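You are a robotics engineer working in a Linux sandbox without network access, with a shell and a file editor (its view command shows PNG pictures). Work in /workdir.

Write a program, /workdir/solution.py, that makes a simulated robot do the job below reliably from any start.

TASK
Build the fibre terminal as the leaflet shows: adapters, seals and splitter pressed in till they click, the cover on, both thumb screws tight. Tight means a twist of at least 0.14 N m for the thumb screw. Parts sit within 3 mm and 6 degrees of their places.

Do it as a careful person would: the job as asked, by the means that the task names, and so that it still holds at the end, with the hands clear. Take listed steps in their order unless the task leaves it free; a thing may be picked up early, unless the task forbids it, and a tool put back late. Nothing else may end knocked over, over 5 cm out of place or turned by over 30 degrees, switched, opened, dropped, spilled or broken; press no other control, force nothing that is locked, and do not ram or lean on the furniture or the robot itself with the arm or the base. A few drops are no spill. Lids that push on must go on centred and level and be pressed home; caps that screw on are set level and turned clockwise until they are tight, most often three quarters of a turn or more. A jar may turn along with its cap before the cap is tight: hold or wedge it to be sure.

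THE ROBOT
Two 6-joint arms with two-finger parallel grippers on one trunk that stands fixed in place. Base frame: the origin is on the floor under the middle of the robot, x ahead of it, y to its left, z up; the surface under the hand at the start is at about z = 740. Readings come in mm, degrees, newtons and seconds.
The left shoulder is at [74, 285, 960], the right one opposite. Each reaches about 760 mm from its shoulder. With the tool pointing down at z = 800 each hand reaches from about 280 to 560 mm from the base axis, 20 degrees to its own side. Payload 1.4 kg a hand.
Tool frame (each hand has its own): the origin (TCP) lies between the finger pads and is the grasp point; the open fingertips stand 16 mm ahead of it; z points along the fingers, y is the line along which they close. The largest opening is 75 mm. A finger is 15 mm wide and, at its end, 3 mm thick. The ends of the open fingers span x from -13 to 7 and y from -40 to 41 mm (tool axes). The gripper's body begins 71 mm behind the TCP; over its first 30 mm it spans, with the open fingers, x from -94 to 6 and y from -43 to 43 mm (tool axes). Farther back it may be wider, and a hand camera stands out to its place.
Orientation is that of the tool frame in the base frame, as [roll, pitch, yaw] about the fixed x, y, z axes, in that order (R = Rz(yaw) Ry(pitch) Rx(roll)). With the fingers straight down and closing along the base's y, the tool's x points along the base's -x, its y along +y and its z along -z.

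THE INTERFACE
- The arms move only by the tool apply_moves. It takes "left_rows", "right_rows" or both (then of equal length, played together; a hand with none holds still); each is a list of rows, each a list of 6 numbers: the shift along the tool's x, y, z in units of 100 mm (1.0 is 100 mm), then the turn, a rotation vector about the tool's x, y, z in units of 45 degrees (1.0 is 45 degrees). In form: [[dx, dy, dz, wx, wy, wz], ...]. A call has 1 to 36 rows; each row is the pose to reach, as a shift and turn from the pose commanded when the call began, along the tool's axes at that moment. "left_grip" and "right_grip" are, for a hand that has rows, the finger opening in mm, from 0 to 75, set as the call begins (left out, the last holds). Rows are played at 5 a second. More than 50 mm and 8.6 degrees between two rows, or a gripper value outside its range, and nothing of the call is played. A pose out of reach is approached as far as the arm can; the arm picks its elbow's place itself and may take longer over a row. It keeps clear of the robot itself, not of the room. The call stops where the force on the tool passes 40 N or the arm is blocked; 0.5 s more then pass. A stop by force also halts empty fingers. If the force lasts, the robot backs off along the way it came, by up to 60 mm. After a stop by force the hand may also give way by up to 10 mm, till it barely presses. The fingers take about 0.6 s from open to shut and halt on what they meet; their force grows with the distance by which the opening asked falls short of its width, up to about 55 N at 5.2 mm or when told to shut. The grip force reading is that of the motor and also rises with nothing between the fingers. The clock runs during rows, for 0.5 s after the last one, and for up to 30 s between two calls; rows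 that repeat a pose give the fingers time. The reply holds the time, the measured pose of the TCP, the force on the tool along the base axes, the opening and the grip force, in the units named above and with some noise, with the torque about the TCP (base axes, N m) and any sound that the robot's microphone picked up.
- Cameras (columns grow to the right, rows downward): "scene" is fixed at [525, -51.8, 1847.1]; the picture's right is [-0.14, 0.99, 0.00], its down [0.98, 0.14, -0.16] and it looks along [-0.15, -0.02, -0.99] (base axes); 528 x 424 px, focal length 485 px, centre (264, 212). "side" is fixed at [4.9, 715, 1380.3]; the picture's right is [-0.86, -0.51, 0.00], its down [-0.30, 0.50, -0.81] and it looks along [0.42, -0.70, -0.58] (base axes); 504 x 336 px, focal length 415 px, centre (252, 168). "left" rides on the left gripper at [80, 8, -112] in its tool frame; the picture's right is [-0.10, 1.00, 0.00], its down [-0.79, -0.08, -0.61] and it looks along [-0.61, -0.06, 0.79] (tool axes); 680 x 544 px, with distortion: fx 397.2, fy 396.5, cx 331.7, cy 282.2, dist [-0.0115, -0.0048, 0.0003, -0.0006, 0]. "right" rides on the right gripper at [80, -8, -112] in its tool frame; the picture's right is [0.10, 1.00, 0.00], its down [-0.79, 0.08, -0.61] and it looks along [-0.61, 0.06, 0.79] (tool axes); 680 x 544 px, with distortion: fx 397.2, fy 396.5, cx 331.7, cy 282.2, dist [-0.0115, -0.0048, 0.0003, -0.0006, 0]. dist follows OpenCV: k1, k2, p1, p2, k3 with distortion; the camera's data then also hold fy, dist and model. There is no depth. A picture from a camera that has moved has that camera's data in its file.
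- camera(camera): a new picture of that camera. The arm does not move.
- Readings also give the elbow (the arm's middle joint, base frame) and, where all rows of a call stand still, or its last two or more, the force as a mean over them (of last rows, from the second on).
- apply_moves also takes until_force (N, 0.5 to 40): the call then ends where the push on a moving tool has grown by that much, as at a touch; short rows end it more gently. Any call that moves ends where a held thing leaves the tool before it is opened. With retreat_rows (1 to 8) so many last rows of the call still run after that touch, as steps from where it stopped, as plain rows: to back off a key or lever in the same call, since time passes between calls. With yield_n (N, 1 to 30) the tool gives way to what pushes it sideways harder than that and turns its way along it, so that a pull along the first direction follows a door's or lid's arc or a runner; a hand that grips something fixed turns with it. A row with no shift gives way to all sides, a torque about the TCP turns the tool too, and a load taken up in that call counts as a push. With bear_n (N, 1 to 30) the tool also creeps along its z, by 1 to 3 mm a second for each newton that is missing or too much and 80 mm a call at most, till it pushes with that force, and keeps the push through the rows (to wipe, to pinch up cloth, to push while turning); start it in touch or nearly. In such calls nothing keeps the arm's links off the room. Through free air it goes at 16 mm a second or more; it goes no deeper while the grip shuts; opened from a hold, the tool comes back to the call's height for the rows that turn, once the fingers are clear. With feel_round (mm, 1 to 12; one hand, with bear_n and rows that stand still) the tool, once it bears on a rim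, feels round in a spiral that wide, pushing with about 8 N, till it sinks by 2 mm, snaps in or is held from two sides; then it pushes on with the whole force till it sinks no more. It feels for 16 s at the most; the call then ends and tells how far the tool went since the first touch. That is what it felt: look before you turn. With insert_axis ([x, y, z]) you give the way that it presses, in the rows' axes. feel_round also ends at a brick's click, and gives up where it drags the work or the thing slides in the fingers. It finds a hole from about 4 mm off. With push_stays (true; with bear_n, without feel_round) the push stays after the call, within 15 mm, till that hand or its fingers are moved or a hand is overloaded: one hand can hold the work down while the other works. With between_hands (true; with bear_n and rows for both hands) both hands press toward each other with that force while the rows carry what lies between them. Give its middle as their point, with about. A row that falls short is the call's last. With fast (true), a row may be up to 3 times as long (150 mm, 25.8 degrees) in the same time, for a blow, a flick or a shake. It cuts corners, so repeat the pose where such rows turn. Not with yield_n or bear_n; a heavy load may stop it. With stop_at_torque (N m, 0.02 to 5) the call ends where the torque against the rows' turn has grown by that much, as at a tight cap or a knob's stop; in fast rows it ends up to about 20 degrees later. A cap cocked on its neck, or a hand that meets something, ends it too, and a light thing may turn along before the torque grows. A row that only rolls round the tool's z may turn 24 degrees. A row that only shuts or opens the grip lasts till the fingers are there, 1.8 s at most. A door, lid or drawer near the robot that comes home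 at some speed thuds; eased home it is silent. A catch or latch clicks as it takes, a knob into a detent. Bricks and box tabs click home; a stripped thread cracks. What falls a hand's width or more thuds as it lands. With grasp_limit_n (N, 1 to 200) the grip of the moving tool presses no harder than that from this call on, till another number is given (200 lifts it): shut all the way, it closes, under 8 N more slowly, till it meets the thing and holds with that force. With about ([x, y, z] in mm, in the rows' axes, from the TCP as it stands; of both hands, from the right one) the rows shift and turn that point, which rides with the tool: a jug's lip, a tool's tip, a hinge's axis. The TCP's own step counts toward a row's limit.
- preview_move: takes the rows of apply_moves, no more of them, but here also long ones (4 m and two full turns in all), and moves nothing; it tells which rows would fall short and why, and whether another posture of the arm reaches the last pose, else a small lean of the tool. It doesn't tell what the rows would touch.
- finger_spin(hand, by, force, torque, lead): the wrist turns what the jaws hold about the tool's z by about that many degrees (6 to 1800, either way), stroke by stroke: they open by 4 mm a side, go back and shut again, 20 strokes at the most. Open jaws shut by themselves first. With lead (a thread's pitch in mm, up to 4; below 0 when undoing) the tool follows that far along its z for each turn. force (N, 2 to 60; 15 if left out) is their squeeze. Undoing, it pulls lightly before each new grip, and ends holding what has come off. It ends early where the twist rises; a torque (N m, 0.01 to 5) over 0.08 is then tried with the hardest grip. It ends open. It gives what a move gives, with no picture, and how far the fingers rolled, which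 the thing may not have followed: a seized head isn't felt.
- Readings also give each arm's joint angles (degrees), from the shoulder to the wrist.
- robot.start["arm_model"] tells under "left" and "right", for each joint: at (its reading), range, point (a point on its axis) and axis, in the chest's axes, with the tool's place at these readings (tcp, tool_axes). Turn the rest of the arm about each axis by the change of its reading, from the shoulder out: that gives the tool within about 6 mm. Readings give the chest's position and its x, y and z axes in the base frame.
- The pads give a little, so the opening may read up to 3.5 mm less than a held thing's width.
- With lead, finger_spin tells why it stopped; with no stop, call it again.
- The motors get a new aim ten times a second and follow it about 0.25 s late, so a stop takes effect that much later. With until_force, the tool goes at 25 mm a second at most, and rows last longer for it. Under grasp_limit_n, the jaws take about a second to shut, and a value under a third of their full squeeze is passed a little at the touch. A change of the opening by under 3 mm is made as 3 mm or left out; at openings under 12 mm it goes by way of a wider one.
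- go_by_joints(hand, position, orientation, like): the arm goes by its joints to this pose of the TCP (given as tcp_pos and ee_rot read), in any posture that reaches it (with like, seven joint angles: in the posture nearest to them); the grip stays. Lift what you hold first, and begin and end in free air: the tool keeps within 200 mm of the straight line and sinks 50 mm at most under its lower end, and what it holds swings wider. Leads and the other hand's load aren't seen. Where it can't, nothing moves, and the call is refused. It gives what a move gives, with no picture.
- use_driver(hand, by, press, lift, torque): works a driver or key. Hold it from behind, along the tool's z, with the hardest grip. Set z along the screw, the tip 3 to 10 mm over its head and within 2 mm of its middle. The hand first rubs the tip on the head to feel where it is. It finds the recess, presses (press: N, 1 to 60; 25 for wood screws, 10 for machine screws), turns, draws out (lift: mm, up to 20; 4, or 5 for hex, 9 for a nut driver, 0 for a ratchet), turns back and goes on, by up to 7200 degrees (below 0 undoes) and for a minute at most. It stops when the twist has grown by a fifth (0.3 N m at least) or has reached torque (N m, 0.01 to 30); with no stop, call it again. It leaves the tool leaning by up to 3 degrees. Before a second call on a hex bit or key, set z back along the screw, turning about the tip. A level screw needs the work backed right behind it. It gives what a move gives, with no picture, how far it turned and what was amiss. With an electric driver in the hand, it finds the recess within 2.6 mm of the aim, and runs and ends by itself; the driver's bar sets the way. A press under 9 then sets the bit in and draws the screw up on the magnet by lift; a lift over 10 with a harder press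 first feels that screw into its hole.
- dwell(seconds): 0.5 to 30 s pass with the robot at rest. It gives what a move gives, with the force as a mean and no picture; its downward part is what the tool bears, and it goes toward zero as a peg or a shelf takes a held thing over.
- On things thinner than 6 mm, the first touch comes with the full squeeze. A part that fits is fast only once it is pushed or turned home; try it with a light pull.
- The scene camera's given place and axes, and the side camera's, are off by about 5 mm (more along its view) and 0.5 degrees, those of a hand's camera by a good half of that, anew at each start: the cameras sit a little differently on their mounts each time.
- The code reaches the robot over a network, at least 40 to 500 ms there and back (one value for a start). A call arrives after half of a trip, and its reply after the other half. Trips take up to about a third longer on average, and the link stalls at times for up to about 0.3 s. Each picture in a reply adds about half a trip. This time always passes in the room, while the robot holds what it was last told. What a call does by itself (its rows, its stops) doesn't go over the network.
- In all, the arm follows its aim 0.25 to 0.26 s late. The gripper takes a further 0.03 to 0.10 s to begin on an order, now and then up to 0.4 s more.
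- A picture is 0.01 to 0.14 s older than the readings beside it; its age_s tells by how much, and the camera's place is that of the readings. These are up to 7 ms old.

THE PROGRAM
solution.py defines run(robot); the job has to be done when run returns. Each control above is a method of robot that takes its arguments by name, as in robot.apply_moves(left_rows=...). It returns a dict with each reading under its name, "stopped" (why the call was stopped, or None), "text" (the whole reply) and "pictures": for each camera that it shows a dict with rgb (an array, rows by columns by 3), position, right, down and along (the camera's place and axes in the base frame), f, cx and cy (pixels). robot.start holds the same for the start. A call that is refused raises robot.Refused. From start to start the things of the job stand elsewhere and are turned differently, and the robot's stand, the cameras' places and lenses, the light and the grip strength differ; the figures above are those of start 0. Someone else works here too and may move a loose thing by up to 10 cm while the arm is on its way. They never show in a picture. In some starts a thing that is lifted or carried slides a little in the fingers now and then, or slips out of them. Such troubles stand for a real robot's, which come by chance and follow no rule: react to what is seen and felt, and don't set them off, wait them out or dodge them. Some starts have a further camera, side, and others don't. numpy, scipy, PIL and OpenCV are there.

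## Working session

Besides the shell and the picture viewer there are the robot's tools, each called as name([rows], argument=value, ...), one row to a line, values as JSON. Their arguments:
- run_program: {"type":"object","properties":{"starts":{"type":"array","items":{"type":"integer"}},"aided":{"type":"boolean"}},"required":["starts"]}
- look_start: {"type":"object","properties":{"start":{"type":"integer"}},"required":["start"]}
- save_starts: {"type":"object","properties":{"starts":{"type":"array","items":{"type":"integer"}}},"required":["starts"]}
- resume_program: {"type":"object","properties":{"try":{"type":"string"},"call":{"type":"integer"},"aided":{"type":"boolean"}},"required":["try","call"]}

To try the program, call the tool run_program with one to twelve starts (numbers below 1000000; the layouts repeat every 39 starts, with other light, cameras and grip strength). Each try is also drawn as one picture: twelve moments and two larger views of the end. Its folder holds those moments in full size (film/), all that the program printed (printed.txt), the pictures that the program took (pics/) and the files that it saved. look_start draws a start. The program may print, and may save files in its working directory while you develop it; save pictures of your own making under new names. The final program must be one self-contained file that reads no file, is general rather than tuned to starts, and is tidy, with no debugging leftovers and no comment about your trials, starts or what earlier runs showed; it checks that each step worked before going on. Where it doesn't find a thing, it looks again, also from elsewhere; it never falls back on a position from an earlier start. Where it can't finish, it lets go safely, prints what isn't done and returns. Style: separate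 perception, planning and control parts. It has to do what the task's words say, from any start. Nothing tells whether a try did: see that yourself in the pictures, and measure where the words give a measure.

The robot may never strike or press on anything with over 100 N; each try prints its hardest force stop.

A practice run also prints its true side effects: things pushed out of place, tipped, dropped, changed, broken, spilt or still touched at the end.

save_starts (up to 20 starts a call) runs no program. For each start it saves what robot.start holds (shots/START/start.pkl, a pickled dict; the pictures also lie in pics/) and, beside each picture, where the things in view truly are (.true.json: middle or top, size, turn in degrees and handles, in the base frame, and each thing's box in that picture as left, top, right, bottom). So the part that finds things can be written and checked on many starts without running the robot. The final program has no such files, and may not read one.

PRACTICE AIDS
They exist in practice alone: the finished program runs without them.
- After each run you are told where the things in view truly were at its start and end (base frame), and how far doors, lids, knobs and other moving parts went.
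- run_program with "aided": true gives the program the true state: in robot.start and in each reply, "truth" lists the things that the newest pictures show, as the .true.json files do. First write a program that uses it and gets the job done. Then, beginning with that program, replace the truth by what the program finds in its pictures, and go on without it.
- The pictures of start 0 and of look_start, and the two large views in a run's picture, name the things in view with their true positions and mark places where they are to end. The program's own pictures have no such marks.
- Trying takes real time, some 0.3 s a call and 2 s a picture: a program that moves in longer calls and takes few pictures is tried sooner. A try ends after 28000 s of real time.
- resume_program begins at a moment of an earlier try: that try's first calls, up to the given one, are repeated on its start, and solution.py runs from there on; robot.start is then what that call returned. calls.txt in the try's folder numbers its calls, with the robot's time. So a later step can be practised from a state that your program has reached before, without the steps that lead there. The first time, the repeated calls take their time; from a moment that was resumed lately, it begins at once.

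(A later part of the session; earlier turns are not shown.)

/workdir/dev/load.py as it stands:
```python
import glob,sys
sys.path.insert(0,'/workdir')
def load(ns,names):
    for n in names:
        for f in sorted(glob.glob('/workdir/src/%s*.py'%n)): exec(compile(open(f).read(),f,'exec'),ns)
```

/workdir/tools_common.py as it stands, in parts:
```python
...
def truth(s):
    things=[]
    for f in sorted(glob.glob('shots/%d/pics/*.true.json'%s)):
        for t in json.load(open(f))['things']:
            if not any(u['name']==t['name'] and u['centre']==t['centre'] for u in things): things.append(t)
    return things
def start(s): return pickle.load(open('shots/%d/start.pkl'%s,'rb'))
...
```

```bash
cd /workdir && cat dev/models.py tmp/f3.py tmp/a2.py dev/viz.py solution.py
```

```text
MOUNT={'left':from_twist([79.9,7.9,-112,-28.456,-31.376,91.767]),'right':from_twist([79.9,-7.6,-111.6,-30.569,-27.724,81.097])}
def toolpose(r,h): return frame(Rotation.from_euler('xyz',r[h+'_ee_rot'],degrees=True).as_matrix(),r[h+'_tcp_pos'])
FINGER=[(16,-5.7,5.5,2.8),(1.5,-19,6.3,4.9),(-12.7,-27.6,6.5,7.5),(-58,-55,7.5,26),(-71,-60,7.5,26)]
def hide_hand(view,mount,w):
    cam=inverse(mount)
    for side in (-1,1):
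        for a,b in zip(FINGER,FINGER[1:]):
            view.hide(carry(cam,[(x,side*(w/2+t),z) for z,x0,x1,th in (a,b) for x in (x0,x1) for t in (0,th)]))
    view.hide(carry(cam,list(itertools.product((-94,7),(-60,60),(-61,-100)))))
    view.hidden[470:]=1
def handview(d,mount):
    h=d['hand'];v=View(d['pic']);hide_hand(v,mount,d['read'][h+'_grip_width']);v.tool=toolpose(d['read'],h);v.pose=v.tool@mount;v.q=np.array(d['read'][h+'_joint angles']);v.hand=h
    return v
CREAM=(225,215,190);HOLE=(70,65,50)
CASE0=dict(H=35.5,L=95,W=70,ix=92,iy=67,fy=-60,sw=6.8,sz=26,s1=18,s2=54,gw=11.4,g0=-66.9,g1=-63.1,nx=60,nw=7.3,nz=22,px=68,pz=36.5,pr=6,hr=2.8,qz=22,qr=9,
  ax=-24,ay=-15,az=19,ar=4,rx=34,ry=-15,rz=9,r0=10.8,r1=14,fx=38.3,f0=20.5,f1=49.6,fz=7,ft=2.5,floor=3,bz=0)
def build_case(p,arg=None):
    s=Shape(CREAM,3.0,hollow=True);H,L,W=p['H'],p['L'],p['W']
    def gaps(cs,hw,a,b):
        e=[a]+[x for c in cs for x in (c-hw,c+hw)]+[b];return list(zip(e[::2],e[1::2]))
    slots=[-p['s2'],-p['s1'],p['s1'],p['s2']];notches=[-p['nx'],p['nx']]
    for cs,hw,zb,y0,y1 in ((slots,p['sw'],p['sz'],-W,p['fy']),(notches,p['nw'],p['nz'],p['iy'],W)):
        s.solid((-L,y0,0),(L,y1,zb))
        for a,b in gaps(cs,hw,-L,L):
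            s.solid((a,y0,0),(b,y1,H))
            for y,n in ((y0,-Y),(y1,Y)):
                inner=abs(y)<W-1
                s.crease((max(a,-p['ix']) if inner else a,y,H),(min(b,p['ix']) if inner else b,y,H),Z,n)
        for c in cs:
            for y,n in ((y0,-Y),(y1,Y)):
                if abs(y)<W-1: continue
                s.crease((c-hw,y,zb),(c+hw,y,zb),Z,n)
                for sd in (-1,1): s.crease((c+sd*hw,y,zb),(c+sd*hw,y,H),-sd*X,n)
    s.spacing=1.3
    for c in slots:
        for sd in (-1,1):
            a,b=sorted((c+sd*(p['sw']+0.5),c+sd*p['gw']))
            s.border([(a,p['g0']),(b,p['g0'])],H,HOLE,CREAM);s.border([(b,p['g1']),(a,p['g1'])],H,HOLE,CREAM)
            e=[(c+sd*p['gw'],p['g0']),(c+sd*p['gw'],p['g1'])];s.border(e[::sd],H,HOLE,CREAM)
    s.spacing=3.0
    for sd in (-1,1):
        a,b=sorted((sd*p['ix'],sd*L));s.solid((a,-W,0),(b,W,H))
        s.crease((sd*L,-W,H),(sd*L,W,H),Z,sd*X);s.crease((sd*p['ix'],p['fy'],H),(sd*p['ix'],p['iy'],H),Z,-sd*X)
        for sy in (-1,1): s.crease((sd*L,sy*W,0),(sd*L,sy*W,H),sd*X,sy*Y)
        s.spacing=1.2
        s.circle(sd*p['px'],0,p['pz'],p['pr']);s.spot(shift(sd*p['px'],0,p['pz']),p['hr'],HOLE,CREAM);s.rod(sd*p['px'],0,0,p['pz'],p['pr'])
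        s.spacing=3.0
        s.circle(sd*p['px'],0,p['qz'],p['qr']);s.rod(sd*p['px'],0,0,p['qz'],p['qr'])
    s.spacing=2.0
    s.circle(p['ax'],p['ay'],p['az'],p['ar']);s.rod(p['ax'],p['ay'],0,p['az'],p['ar'])
    s.circle(p['rx'],p['ry'],p['rz'],p['r1']);s.circle(p['rx'],p['ry'],p['rz'],p['r0'],-1)
    s.spacing=3.0;t=p['ft']
    s.rim(rectangle(-p['fx'],p['f0'],p['fx'],p['f1']),p['fz']);s.rim(rectangle(-p['fx']+t,p['f0']+t,p['fx']-t,p['f1']-t),p['fz'],-1)
    return s
CASE=dict(H=37,L=95,W=70,ix=92,iy=67,fy=-60,sw=6.8,sz=27,s1=18,s2=54,gw=11.35,g0=-66.77,g1=-63.25,nx=60,nw=7.5,nz=20.4,px=68,pz=37,pr=5.9,hr=2.65,qz=23.1,qr=9,
  ax=-24,ay=-14,az=21.9,ar=3.4,rx=34,ry=-14,rz=11.9,r0=10.4,r1=14.45,fx=38.4,f0=21.6,f1=50.4,fz=10.9,ft=3.1)

GREEN=(45,165,90);BLUE=(55,95,185);ORANGE=(220,100,25);YELLOW=(215,200,45);BRASS=(150,115,45);BLACK=(42,42,42);WHITE=(228,226,224);PANE=(125,143,158)
ADA=dict(w=6.5,l=13.7,h=9.3,fw=10.8,ft=1.45,fh=9.0,fb=0)
def build_ada(p,a=None):
    s=Shape(GREEN,1.0,by_hue=True)
    s.block((-p['w'],-p['l'],0),(p['w'],p['l'],p['h']))
    s.block((-p['fw'],-p['ft'],p['fb']),(-p['w'],p['ft'],p['fh']));s.block((p['w'],-p['ft'],p['fb']),(p['fw'],p['ft'],p['fh']))
    return s
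SEAL=dict(w=10.92,t=6.65,ti=1.85,h=16.45,c=1.15,ci=1.2,cx=1.1,dz=8.03,dr=5,cw=7,b=0)
def build_seal(p,a=None):
    s=Shape(BLACK,1.0,creases=False);w,t,ti,c=p['w'],p['t'],p['ti'],p['c']
    for lo,hi in ((ti,t),(-t,-ti)):
        s.prism([(p['b'],-w+p['cx'],lo+p['ci'],w-p['cx'],hi-p['ci']),(c,-w,lo,w,hi),(p['h'],-w,lo,w,hi)])
    s.solid((-p['cw'],-3,1),(p['cw'],3,p['h']))
    for sd in (-1,1): s.spot(shift(0,sd*t,p['dz'])@turn(0,-90*sd),p['dr'],(70,70,70),BLACK)
    return s
SCREW=dict(hr=11.4,h0=4.4,h1=16,cr=5.7,c0=-0.6,sr=2.15,s0=-14,ch=1.45,cc=1.2,sc=1.3)
def build_screw(p,a=None):
    s=Shape(BRASS,1.0,by_hue=True,creases=False);r,c=p['hr'],p['ch']
    s.lathe([(r-c,p['h0']),(r,p['h0']+c),(r,p['h1']-c),(r-c,p['h1'])])
    s.lathe([(p['cr']-p['cc'],p['c0']),(p['cr'],p['c0']+p['cc']),(p['cr'],p['h0']+0.5)])
    s.lathe([(p['sr']-p['sc'],p['s0']),(p['sr'],p['s0']+p['sc']),(p['sr'],0.5)])
    return s
SPL=dict(l=35,w=11,h=15.5,ll=18.05,lw=7.05)
def build_spl(p,a=None):
    s=Shape(BLUE,2.0,by_hue=True);s.block((-p['l'],-p['w'],0),(p['l'],p['w'],p['h']))
    s.border(rectangle(-p['ll'],-p['lw'],p['ll'],p['lw']),p['h'],WHITE,BLUE);return s
CAP=dict(r=10,h=18,wr=5.5,c=1,b=1)
def build_cap(p,a=None):
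    s=Shape(ORANGE,1.2,by_hue=True,creases=False);r=p['r'];s.lathe([(r-p['b'],0),(r,p['b']),(r,p['h']-p['c']),(r-p['c'],p['h'])])
    s.spot(shift(z=p['h']),p['wr'],WHITE,ORANGE);return s
SPOOL=dict(r=22.5,h=18,yr=18,hr=4.6,b=0,f=2)
def build_spool(p,a=None):
    s=Shape((60,60,60),2.0,creases=False);r=p['r'];s.lathe([(r,0),(r,p['f'])]);s.lathe([(r,p['h']-p['f']),(r,p['h'])]);s.rod(0,0,0,p['h'],r)
    s.spot(shift(z=p['h']),p['yr'],YELLOW,(70,70,70));return s
DECK=dict(l=82,w=26,h=12,t=3,hx=68,hy=0,hr=6.8,fz=3.5,b=0)
def build_deck(p,a=None):
    s=Shape(WHITE,3.0,hollow=True);l,w,t=p['l'],p['w'],p['t']
    s.rim(rectangle(-l,-w,l,w),p['h']);s.rim(rectangle(-l+t,-w+t,l-t,w-t),p['h'],-1)
    for sd in (-1,1):
        a,b=sorted((sd*l,sd*(l-t)));s.solid((a,-w,0),(b,w,p['h']));a,b=sorted((sd*w,sd*(w-t)));s.solid((-l,a,0),(l,b,p['h']))
        for sy in (-1,1): s.crease((sd*l,sy*w,0),(sd*l,sy*w,p['h']),sd*X,sy*Y)
        s.spacing=1.5;s.spot(shift(sd*p['hx'],p['hy'],p['fz']),p['hr'],(140,140,145),WHITE);s.spacing=3.0
    return s
COVER=dict(l=95,w=70,h=12.1,ix=85,iy0=-60,iy1=60,gl=19,gw=4,gh=35,hx=68,hr=3)
def build_cover(p,a=None):
    s=Shape((240,230,205),4.0,hollow=True);l,w=p['l'],p['w']
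    s.rim(rectangle(-l,-w,l,w),p['h']);s.border(rectangle(-p['ix'],p['iy0'],p['ix'],p['iy1']),p['h'],PANE,(240,230,205))
    s.spacing=2.0;s.rim(rectangle(-p['gl'],-p['gw'],p['gl'],p['gw']),p['gh']);s.solid((-p['gl'],-p['gw'],p['h']),(p['gl'],p['gw'],p['gh']))
    for sd in (-1,1): s.spot(shift(sd*p['hx'],0,p['h']),p['hr'],(105,115,125),PANE)
    return s
HOLD=dict(l=45,w=16,h=3,bx=26,br=8,bh=18.7,hr=2.9)
def build_hold(p,a=None):
    s=Shape((62,62,66),2.0);s.block((-p['l'],-p['w'],0),(p['l'],p['w'],p['h']))
    for sd in (-1,1):
        s.lathe([(p['br'],p['h']),(p['br'],p['bh'])],sd*p['bx']);s.spot(shift(sd*p['bx'],0,p['bh']),p['hr'],(20,20,20),(62,62,66))
    return s
PARTS={'flanged adapter':(build_ada,ADA),'cable seal':(build_seal,SEAL),'thumb screw':(build_screw,SCREW),'splitter cassette':(build_spl,SPL),'desiccant capsule':(build_cap,CAP),'slack spool':(build_spool,SPOOL),'splice deck':(build_deck,DECK),'terminal cover':(build_cover,COVER),'screw holder':(build_hold,HOLD)}
def truth_poses(t):
    x,y,z=t['centre'];n=t['name']
    if n=='cable seal': return [planar(x,y,746.5,t['yaw'])@turn(0,a)@shift(z=-8) for a in (90,-90)]
    if n=='thumb screw': return [planar(x,y,750.5,t['yaw']+b)@turn(0,90)@shift(z=-1) for b in (0,)]
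    return [planar(x,y,740,t['yaw'])]
import sys; sys.path.insert(0,'/workdir/dev')
from load import load; load(globals(),['a_','b_','c_'])
from viz import *
from pfit import pfit
MOUNT={'left':from_twist([79.9,7.9,-112,-28.456,-31.376,91.767]),'right':from_twist([79.9,-7.6,-111.6,-30.569,-27.724,81.097])}
P0=dict(pad=0.8,x0=6,z0=16,t0=1.6,x1=6,z1=-9,t1=6,x2=6,t2=20,b0=-6,b1=-20,zb=0,b2=-50,zp=15.7)
def build(p,w):
    s=Shape((50,50,50),1.5)
    for side in (-1,1):
        y=lambda t:side*(w/2+t)
        out=[(p['x0'],y(p['t0']),p['z0']-0.7),(p['x1'],y(p['t1']),p['z1']),(p['x2'],y(p['t2']),-42)]
        for a,b in zip(out,out[1:]): s.crease(a,b,X,unit([-0.5,side,0.6]))
        s.spacing=0.25
        s.crease((p['x0'],y(0.2),p['z0']),(p['x0'],y(1.2),p['z0']),X,Z)
        s.spacing=1.5
        back=[(p['b0'],y(-p['pad']),p['zp']),(p['b1'],y(-p['pad']),p['zb']),(p['b2'],y(-p['pad']),-42)]
        for a,b in zip(back,back[1:]): s.crease(a,b,-side*Y,unit([-1,0,1]))
        s.crease((p['x0']-1,y(-p['pad']),p['zp']),back[0],-side*Y,Z)
    return s
if __name__=='__main__':
  items=[]
  for s in (12,18,1,33,19,30):
    for h in MOUNT:
        items.append(dict(h=h,s=s,shots=[(View(shot('009_start%d'%s,'fing_%s_%d'%(h,w))['pic']),w) for w in (75,50,27)]))
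  for s in range(40):
    for h in MOUNT: items.append(dict(h=h,s=s,shots=[(View(start(s)['pictures'][h]),75)]))
  sh=build(P0,75)
  for it in items:
    it['prior']=inverse(MOUNT[it['h']]);it['cov']=spread([3.5,3.5,3.5,0.4,0.4,0.4],MOUNT[it['h']])
    v=it['shots'][0][0];v.hidden[400:]=1
    gs=[shift(z=d)@it['prior'] for d in (-8,-4,0,4,8)]
    st=sorted([x for g in gs for x in slide(v,sh,g,30,keep=2)],key=lambda x:-x[0])[:3]
    fs=[]
    for _,T in st:
        T=frame(it['prior'][:3,:3],T[:3,3])
        fs.append(refine(v,sh,T,it['prior'],it['cov'],(8,6,4,3,2)))
    f=max(fs,key=lambda f:f.quality);it['pose']=f.pose
    for v,_ in it['shots']: v.hidden[400:]=1
  P=pfit(globals(),build,P0,list(P0),items,(4,3,2,2,1.5,1.5,1.5,1.5,1.5),4)
  A=np.array([to_twist(inverse(MOUNT[it['h']])@inverse(it['pose'])) for it in items]);Q=np.array([it['q'] for it in items])
  print(Q.round(2));print(A[:12].round(2));print(A[Q>0.7].mean(0).round(2),A[Q>0.7].std(0).round(2),np.abs(A[Q>0.7]).max(0).round(2))
  pickle.dump({(it['s'],it['h']):inverse(it['pose']) for it in items[::-1]},open('tmp/mounts.pkl','wb'))
  for it in items[:12]:
    o=[i for i in items[12:] if (i['s'],i['h'])==(it['s'],it['h'])][0];print(to_twist(inverse(it['pose'])@o['pose']).round(2))
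  ims=[overlay(globals(),v,[(build(P,w),it['pose'])],2,(100,180,580,420),0.6) for it in items[2:4] for v,w in it['shots'][:2]]
  cv2.imwrite('tmp/a.png',montage(ims,2))
import sys,time; sys.path.insert(0,'/workdir/dev')
from load import load; load(globals(),['a_'])
import pickle,base
np.set_printoptions(linewidth=190,suppress=True)
A=pickle.load(open('tmp/armdata.pkl','rb'));IDX=[0,1,3,4,5,6]
for a,b in zip(A,A[1:]): b['sg']=np.tanh((b['q']-a['q'])[IDX]/1.0) if b['k']>0 else np.zeros(6)
A[0]['sg']=np.zeros(6)
D=[o for o in A if o['quality']>0.7 and o['k']>0]
def FK(h,q): p,R=base.fk(h,q);return frame(R,p)
def diff(a,b): return np.r_[a[:3,3]-b[:3,3],Rotation.from_matrix(a[:3,:3]@b[:3,:3].T).as_rotvec(degrees=True)]
for o in D:
    q=base.ik(o['h'],o['tool'][:3,3],o['tool'][:3,:3]);T=FK(o['h'],q);J=[]
    for i in IDX: p=q.copy();p[i]+=0.01;J.append(diff(FK(o['h'],p),T)/0.01)
    o['J']=np.array(J).T;o['e']=diff(o['true'],o['tool']);o['qq']=q
    o['tau']=-(o['J'][2]+ (np.cross(np.radians(o['J'][3:].T),T[:3,:3]@[-44,0,-120]))[:,2])/5  # moment arm of the hand's weight
    R=T[:3,:3];o['Jt']=np.block([[R,np.zeros((3,3))],[np.zeros((3,3)),R]])
    o['Jb']=np.linalg.inv(twist_map(shift(*(T[:3,3]-[60,300 if o['h']=='left' else -300,960]))))
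    o['Jc']=np.linalg.inv(twist_map(shift(*(T[:3,3]-o['C'][:3,3]))))[:,[0,1,5]]
W=1/np.array([.5,.5,.5,.2,.2,.2])
def cols(o,kind):
    c=[(o['J'],3),(o['Jc'],0.3)]
    if 'shift' in kind: c.append((o['Jb'][:,:3],10))
    if 'brot' in kind: c.append((o['Jb'][:,3:],1))
    if 'tool' in kind: c.append((o['Jt'][:,:3],2));c.append((o['Jt'][:,3:],0.3))
    if 'lash' in kind: c.append((o['J']*o['sg'],0.3))
    if 'sag' in kind: c.append((o['J']*o['tau'],1))
    if 'gain' in kind: c.append((o['J']*(o['qq'][IDX]-[40,40,70,60,90,0])/57,1))
    return np.hstack([x for x,_ in c]),np.concatenate([np.full(x.shape[1],s) for x,s in c])
for kind in ([],['lash'],['shift'],['shift','lash'],['shift','lash','sag'],['shift','lash','tool'],['shift','lash','gain'],['shift','lash','brot'],['shift','lash','sag','tool'],['shift','lash','sag','tool','gain','brot']):
  allr=[];X=[];loo=[]
  for s in (12,18,1,33,19,30):
    for h in ('left','right'):
        O=[o for o in D if (o['s'],o['h'])==(s,h)];sg=cols(O[0],kind)[1]
        def solve(O):
            B=np.vstack([cols(o,kind)[0]*W[:,None] for o in O]+[np.diag(1/sg)]);y=np.concatenate([o['e']*W for o in O]+[0*sg]);return np.linalg.lstsq(B,y,rcond=None)[0]
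        x=solve(O);allr+=[o['e']-cols(o,kind)[0]@x for o in O];X.append(x)
        loo+=[o['e']-cols(o,kind)[0]@solve([p for p in O if p is not o]) for o in O]
  print(kind,np.std(allr,0).round(2),'loo',np.std(loo,0).round(2))
  if kind==['shift','lash','sag','tool']: print(np.delete(np.array(X),[6,7,8],1).round(1));print(np.mean(X,0).round(2))
from tools_common import *
def overlay(ns,view,items,scale=2,box=None,g=1.0,mask=None):
    im=gamma(view.rgb[:,:,::-1].clip(0,255),g)
    im=cv2.resize(im,None,fx=scale,fy=scale,interpolation=cv2.INTER_CUBIC)
    for shape,pose in items:
        e=ns['visible_edges'](view,shape,pose,mask)
        if not len(e.points): continue
        _,px,n=e.in_picture(view,pose)
        off,st=ns['match_edges'](view,px,n,e.contrast,1.5)
        for p,o,s in zip(px,off,st):
            c=(0,160,0) if abs(o)<0.6 and s>0.3 else ((255,0,0) if abs(o)<1.5 and s>0.3 else (0,0,255))
            q=(p+0.5)*scale-0.5
            cv2.circle(im,(int(round(q[0]*8)),int(round(q[1]*8))),9,c,-1,cv2.LINE_AA,3)
    if box is not None: im=im[int(box[1]*scale):int(box[3]*scale),int(box[0]*scale):int(box[2]*scale)]
    return np.ascontiguousarray(im)
def ortho(ns,view,pose,z,x0,x1,y0,y1,s=6,grid=10):
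    xs=np.arange(x0,x1,1/s);ys=np.arange(y1,y0,-1/s)
    P=np.stack([*np.meshgrid(xs,ys),np.full((len(ys),len(xs)),z)],-1)
    px=view.project(ns['carry'](pose,P)).astype(np.float32)
    im=cv2.remap(view.rgb,px,None,cv2.INTER_CUBIC).clip(0,255).astype(np.uint8)[:,:,::-1].copy()
    for x in range(int(np.ceil(x0/grid))*grid,int(x1),grid):
        for y in range(int(np.ceil(y0/grid))*grid,int(y1),grid):
            cv2.drawMarker(im,(int(round((x-x0)*s)),int(round((y1-y)*s))),(0,0,255),cv2.MARKER_CROSS,5,1)
        cv2.putText(im,str(x),(int((x-x0)*s)-10,12),0,0.35,(255,0,0))
    for y in range(int(np.ceil(y0/grid))*grid,int(y1),grid): cv2.putText(im,str(y),(2,int((y1-y)*s)+4),0,0.35,(255,0,0))
    return im
import sys; sys.path.insert(0,'/workdir/dev')
from base import *
I=[0,1,3,4,5,6]
def jac(h,q):
    p,R=fk(h,q);J=[]
    for i in I:
        a=q.copy();a[i]+=0.01;p2,R2=fk(h,a);J.append(np.r_[(p2-p)/1000,Rot.from_matrix(R2@R.T).as_rotvec()]/np.radians(0.01))
    return np.array(J).T
def run(robot):
    h='right';a=Arm(robot,h,None);L=[]
    def rec(tag,o): L.append(dict(tag=tag,cmd=ik(h,a.p,a.R),p=a.p,R=a.R,o={k:v for k,v in o.items() if k not in('pictures','truth')}))
    K=np.array([80,80,80,30,30,10.])
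    a.joints([480,-450,860.],down(0))
    for p,R in (([480,-450,790.],down(-20,0)),([570,-430,790.],down(20,30,10))):
        p=np.array(p);a.go(p+[0,0,40],R,grip=0,quiet=True);rec('go',a.go(p,R,quiet=True))
        rec('touch',a.go(p-[0,0,44],R,step=5,quiet=True));o=a.o
        q0=ik(h,o[h+'_tcp_pos'],Rm(o[h+'_ee_rot']));J=jac(h,q0)
        for F in ([0,0,-4],[0,0,-8],[0,0,-14],[0,0,-20],[3,0,-20],[-3,0,-20],[0,3,-20],[0,-3,-20],[0,0,-26],[0,0,-14],[0,0,-4]):
            q=q0.copy();q[I]+=np.degrees(J[:3].T@F/K);rec(str(F),a.go(*fk(h,q),step=4,hold=3,quiet=True))
            if a.o['stopped']: print(a.o['stopped']);break
        rec('up',a.go(p+[0,0,40],R,quiet=True))
    pickle.dump(L,open('steps.pkl','wb'))
```

View /workdir/start0/pics/000_scene.png

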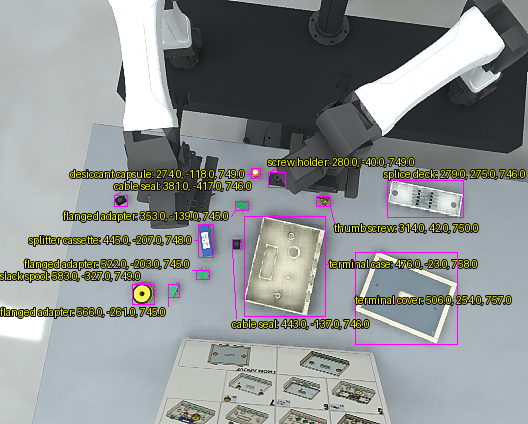

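```bash
cd /workdir && cat tmp/l1.py; python -c "
from tools_common import *
for t in truth(0): print({k:v for k,v in t.items() if k!='box'})
s=start(0); print([k for k in s]); print(s['pictures'].keys())
"
```

```text
import sys; sys.path.insert(0,'/workdir')
from tools_common import *
COL={'terminal case':(90,140,160),'flanged adapter':(0,160,0),'cable seal':(0,0,0),'thumb screw':(0,120,200),'splitter cassette':(220,60,0),'desiccant capsule':(0,80,255),'slack spool':(0,210,230),'splice deck':(170,170,170),'terminal cover':(200,160,120),'screw holder':(90,0,90),'leaflet':(200,200,255)}
ims=[];S=0.3
for s in range(39):
    im=np.full((int(700*S),int(1060*S),3),255,np.uint8);P=lambda x,y:(int((530-y)*S),int((860-x)*S))
    for y in (300,-300):
        for r,c in ((520,(200,220,200)),(640,(230,230,230))): cv2.circle(im,P(60,y),int(r*S),c,1)
    for t in truth(s):
        if t['name'] not in COL: continue
        a=np.radians(t['yaw']);R=np.array([[np.cos(a),-np.sin(a)],[np.sin(a),np.cos(a)]]);l,w=np.array(t['size'][:2])/2
        pts=np.array([P(*(R@p+t['centre'][:2])) for p in ([-l,-w],[l,-w],[l,w],[-l,w])]);cv2.fillConvexPoly(im,pts,COL[t['name']])
        if t['name']=='terminal case': cv2.line(im,tuple(pts[0]),tuple(pts[1]),(0,160,0),2)
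        if t['name']=='screw holder': cv2.line(im,P(t['centre'][0]-70,530),P(t['centre'][0]-70,-530),(150,150,150),1)
    cv2.putText(im,str(s),(3,14),0,0.5,(0,0,255));cv2.rectangle(im,(0,0),(im.shape[1]-1,im.shape[0]-1),(0,0,0));ims.append(im)
cv2.imwrite('tmp/a.png',montage(ims,6))
{'name': 'terminal case', 'centre': [476.0, -23.0, 758.0], 'size': [190.0, 140.0, 37.0], 'yaw': 175.0, 'tilt': 0, 'foot_top_z': [740.0, 777.0]}
{'name': 'slack spool', 'centre': [583.0, -327.0, 749.0], 'size': [43.0, 43.0, 18.0], 'yaw': 158.0, 'tilt': 0, 'foot_top_z': [740.0, 758.0]}
{'name': 'desiccant capsule', 'centre': [274.0, -118.0, 749.0], 'size': [20.0, 20.0, 18.0], 'yaw': -65.0, 'tilt': 0, 'foot_top_z': [740.0, 758.0]}
{'name': 'splice deck', 'centre': [279.0, 275.0, 746.0], 'size': [164.0, 52.0, 12.0], 'yaw': 86.0, 'tilt': 0, 'foot_top_z': [740.0, 752.0]}
{'name': 'terminal cover', 'centre': [506.0, 254.0, 757.0], 'size': [190.0, 140.0, 35.0], 'yaw': -104.0, 'tilt': 0, 'foot_top_z': [740.0, 775.0], 'handles': [[506.0, 254.0, 765.0]]}
{'name': 'flanged adapter', 'centre': [299.0, -274.0, 745.0], 'size': [22.0, 27.0, 10.0], 'yaw': 168.0, 'tilt': 0, 'foot_top_z': [740.0, 749.0]}
{'name': 'flanged adapter', 'centre': [522.0, -203.0, 745.0], 'size': [22.0, 27.0, 10.0], 'yaw': -5.0, 'tilt': 0, 'foot_top_z': [740.0, 749.0]}
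{'name': 'flanged adapter', 'centre': [566.0, -261.0, 745.0], 'size': [22.0, 27.0, 10.0], 'yaw': -109.0, 'tilt': 0, 'foot_top_z': [740.0, 749.0]}
{'name': 'flanged adapter', 'centre': [353.0, -139.0, 745.0], 'size': [22.0, 27.0, 10.0], 'yaw': -11.0, 'tilt': 0, 'foot_top_z': [740.0, 749.0]}
{'name': 'cable seal', 'centre': [381.0, -417.0, 746.0], 'size': [22.0, 13.0, 16.0], 'yaw': -51.0, 'tilt': 90, 'foot_top_z': [740.0, 753.0]}
{'name': 'cable seal', 'centre': [443.0, -137.0, 746.0], 'size': [22.0, 13.0, 16.0], 'yaw': 3.0, 'tilt': 90, 'foot_top_z': [740.0, 753.0]}
{'name': 'splitter cassette', 'centre': [445.0, -207.0, 748.0], 'size': [70.0, 22.0, 16.0], 'yaw': -162.0, 'tilt': 0, 'foot_top_z': [740.0, 756.0]}
{'name': 'thumb screw', 'centre': [342.0, -215.0, 750.0], 'size': [22.0, 21.0, 30.0], 'yaw': 26.0, 'tilt': 90, 'foot_top_z': [740.0, 761.0]}
{'name': 'thumb screw', 'centre': [314.0, 42.0, 750.0], 'size': [22.0, 21.0, 30.0], 'yaw': 162.0, 'tilt': 90, 'foot_top_z': [740.0, 761.0]}
{'name': 'screw holder', 'centre': [280.0, -40.0, 749.0], 'size': [90.0, 32.0, 19.0], 'yaw': -90.0, 'tilt': 0, 'foot_top_z': [740.0, 759.0]}
['stopped', 'text', 'time_s', 'left_tcp_pos', 'left_ee_rot', 'left_force', 'left_ft_torque', 'left_grip_width', 'left_grasp_force', 'left_joint angles', 'left_elbow', 'right_tcp_pos', 'right_ee_rot', 'right_force', 'right_ft_torque', 'right_grip_width', 'right_grasp_force', 'right_joint angles', 'right_elbow', 'chest position', 'chest axes', 'pictures', 'arm_model']
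dict_keys(['scene', 'right', 'left', 'side'])
```

```bash
cd /workdir && python tmp/l1.py && python -c "
from tools_common import *
for s in range(39):
    T=truth(s); c=[t for t in T if t['name']=='terminal case'][0]
    x,y,_=c['centre'];a=np.radians(c['yaw']);R=np.array([[np.cos(a),-np.sin(a)],[np.sin(a),np.cos(a)]])
    def d(p):
        w=R@p+[x,y]; return int(min(np.hypot(w[0]-60,w[1]-300),np.hypot(w[0]-60,w[1]+300)))
    print(s,int(x),int(y),int(c['yaw']),'slots',[d([u,-65]) for u in (-54,-18,18,54)],'notch',[d([u,68]) for u in (-60,60)],'posts',[d([u,0]) for u in (-68,68)],'L',int(np.hypot(x-60,y-300)),len(T))
"
```

```text
0 476 -23 175 slots [543, 510, 478, 446] notch [512, 410] posts [554, 448] L 526 15
1 454 -74 -88 slots [429, 407, 388, 371] notch [542, 493] posts [489, 426] L 543 15
2 568 54 -69 slots [480, 508, 536, 544] notch [574, 654] posts [516, 606] L 564 15
3 481 90 81 slots [549, 537, 528, 521] notch [430, 389] posts [495, 454] L 470 15
4 488 -7 102 slots [563, 573, 560, 537] notch [433, 436] posts [496, 478] L 526 15
5 602 91 -4 slots [553, 586, 619, 653] notch [505, 623] posts [516, 646] L 580 15
6 569 3 -98 slots [509, 522, 531, 507] notch [634, 614] posts [567, 552] L 589 15
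7 497 -76 -93 slots [468, 446, 426, 407] notch [580, 526] posts [528, 460] L 576 15
8 630 -15 94 slots [680, 691, 697, 681] notch [552, 561] posts [614, 616] L 651 15
9 511 -66 177 slots [588, 558, 529, 499] notch [532, 422] posts [567, 450] L 580 15
10 540 -40 -90 slots [504, 499, 480, 463] notch [615, 583] posts [551, 516] L 588 15
11 556 121 -71 slots [442, 466, 491, 517] notch [549, 617] posts [487, 572] L 527 15
12 425 37 -95 slots [366, 385, 406, 413] notch [485, 506] posts [419, 448] L 449 15
13 494 -93 143 slots [563, 546, 532, 519] notch [456, 393] posts [515, 453] L 585 15
14 448 -94 -90 slots [414, 393, 373, 356] notch [527, 478] posts [474, 411] L 552 15
15 585 38 97 slots [663, 651, 633, 616] notch [537, 497] posts [597, 552] L 586 15
16 530 -39 -73 slots [489, 478, 470, 464] notch [579, 596] posts [526, 527] L 579 15
17 490 -40 -90 slots [463, 458, 437, 419] notch [571, 536] posts [508, 470] L 548 15
18 429 -33 -91 slots [412, 417, 393, 371] notch [516, 482] posts [455, 418] L 497 16
19 477 53 -174 slots [496, 464, 433, 403] notch [564, 459] posts [540, 432] L 484 16
20 504 46 -179 slots [531, 497, 465, 432] notch [577, 474] posts [571, 454] L 511 16
21 527 -114 82 slots [538, 552, 568, 586] notch [414, 481] posts [472, 539] L 624 15
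22 497 -57 -93 slots [479, 457, 435, 416] notch [589, 532] posts [526, 467] L 564 15
23 572 38 -175 slots [592, 559, 527, 495] notch [640, 529] posts [633, 518] L 575 15
24 505 -92 -82 slots [450, 435, 423, 414] notch [575, 544] posts [515, 475] L 593 16
25 620 -26 -90 slots [564, 574, 557, 541] notch [682, 663] posts [616, 596] L 647 15
26 506 64 113 slots [587, 560, 535, 510] notch [495, 415] posts [558, 453] L 504 15
27 567 -75 -79 slots [507, 496, 487, 480] notch [635, 611] posts [573, 543] L 630 15
28 584 28 -47 slots [519, 550, 558, 568] notch [562, 671] posts [526, 634] L 590 15
29 545 -46 -144 slots [555, 541, 523, 487] notch [619, 503] posts [614, 480] L 595 15
30 471 108 -175 slots [475, 441, 408, 375] notch [540, 444] posts [513, 396] L 453 16
31 527 -88 -9 slots [432, 464, 496, 528] notch [508, 600] posts [457, 570] L 607 15
32 605 -57 92 slots [641, 651, 663, 677] notch [512, 561] posts [574, 614] L 651 15
33 475 -26 -173 slots [526, 497, 470, 443] notch [528, 414] posts [559, 437] L 527 16
34 491 -78 -11 slots [402, 432, 462, 494] notch [488, 574] posts [433, 539] L 573 15
35 609 13 53 slots [613, 644, 676, 693] notch [544, 566] posts [570, 634] L 619 15
36 495 85 -96 slots [406, 418, 432, 449] notch [534, 570] posts [466, 512] L 485 15
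37 523 -20 -80 slots [478, 488, 474, 461] notch [576, 588] posts [517, 520] L 562 15
38 513 -50 -179 slots [580, 549, 519, 489] notch [545, 433] posts [578, 458] L 572 15
```

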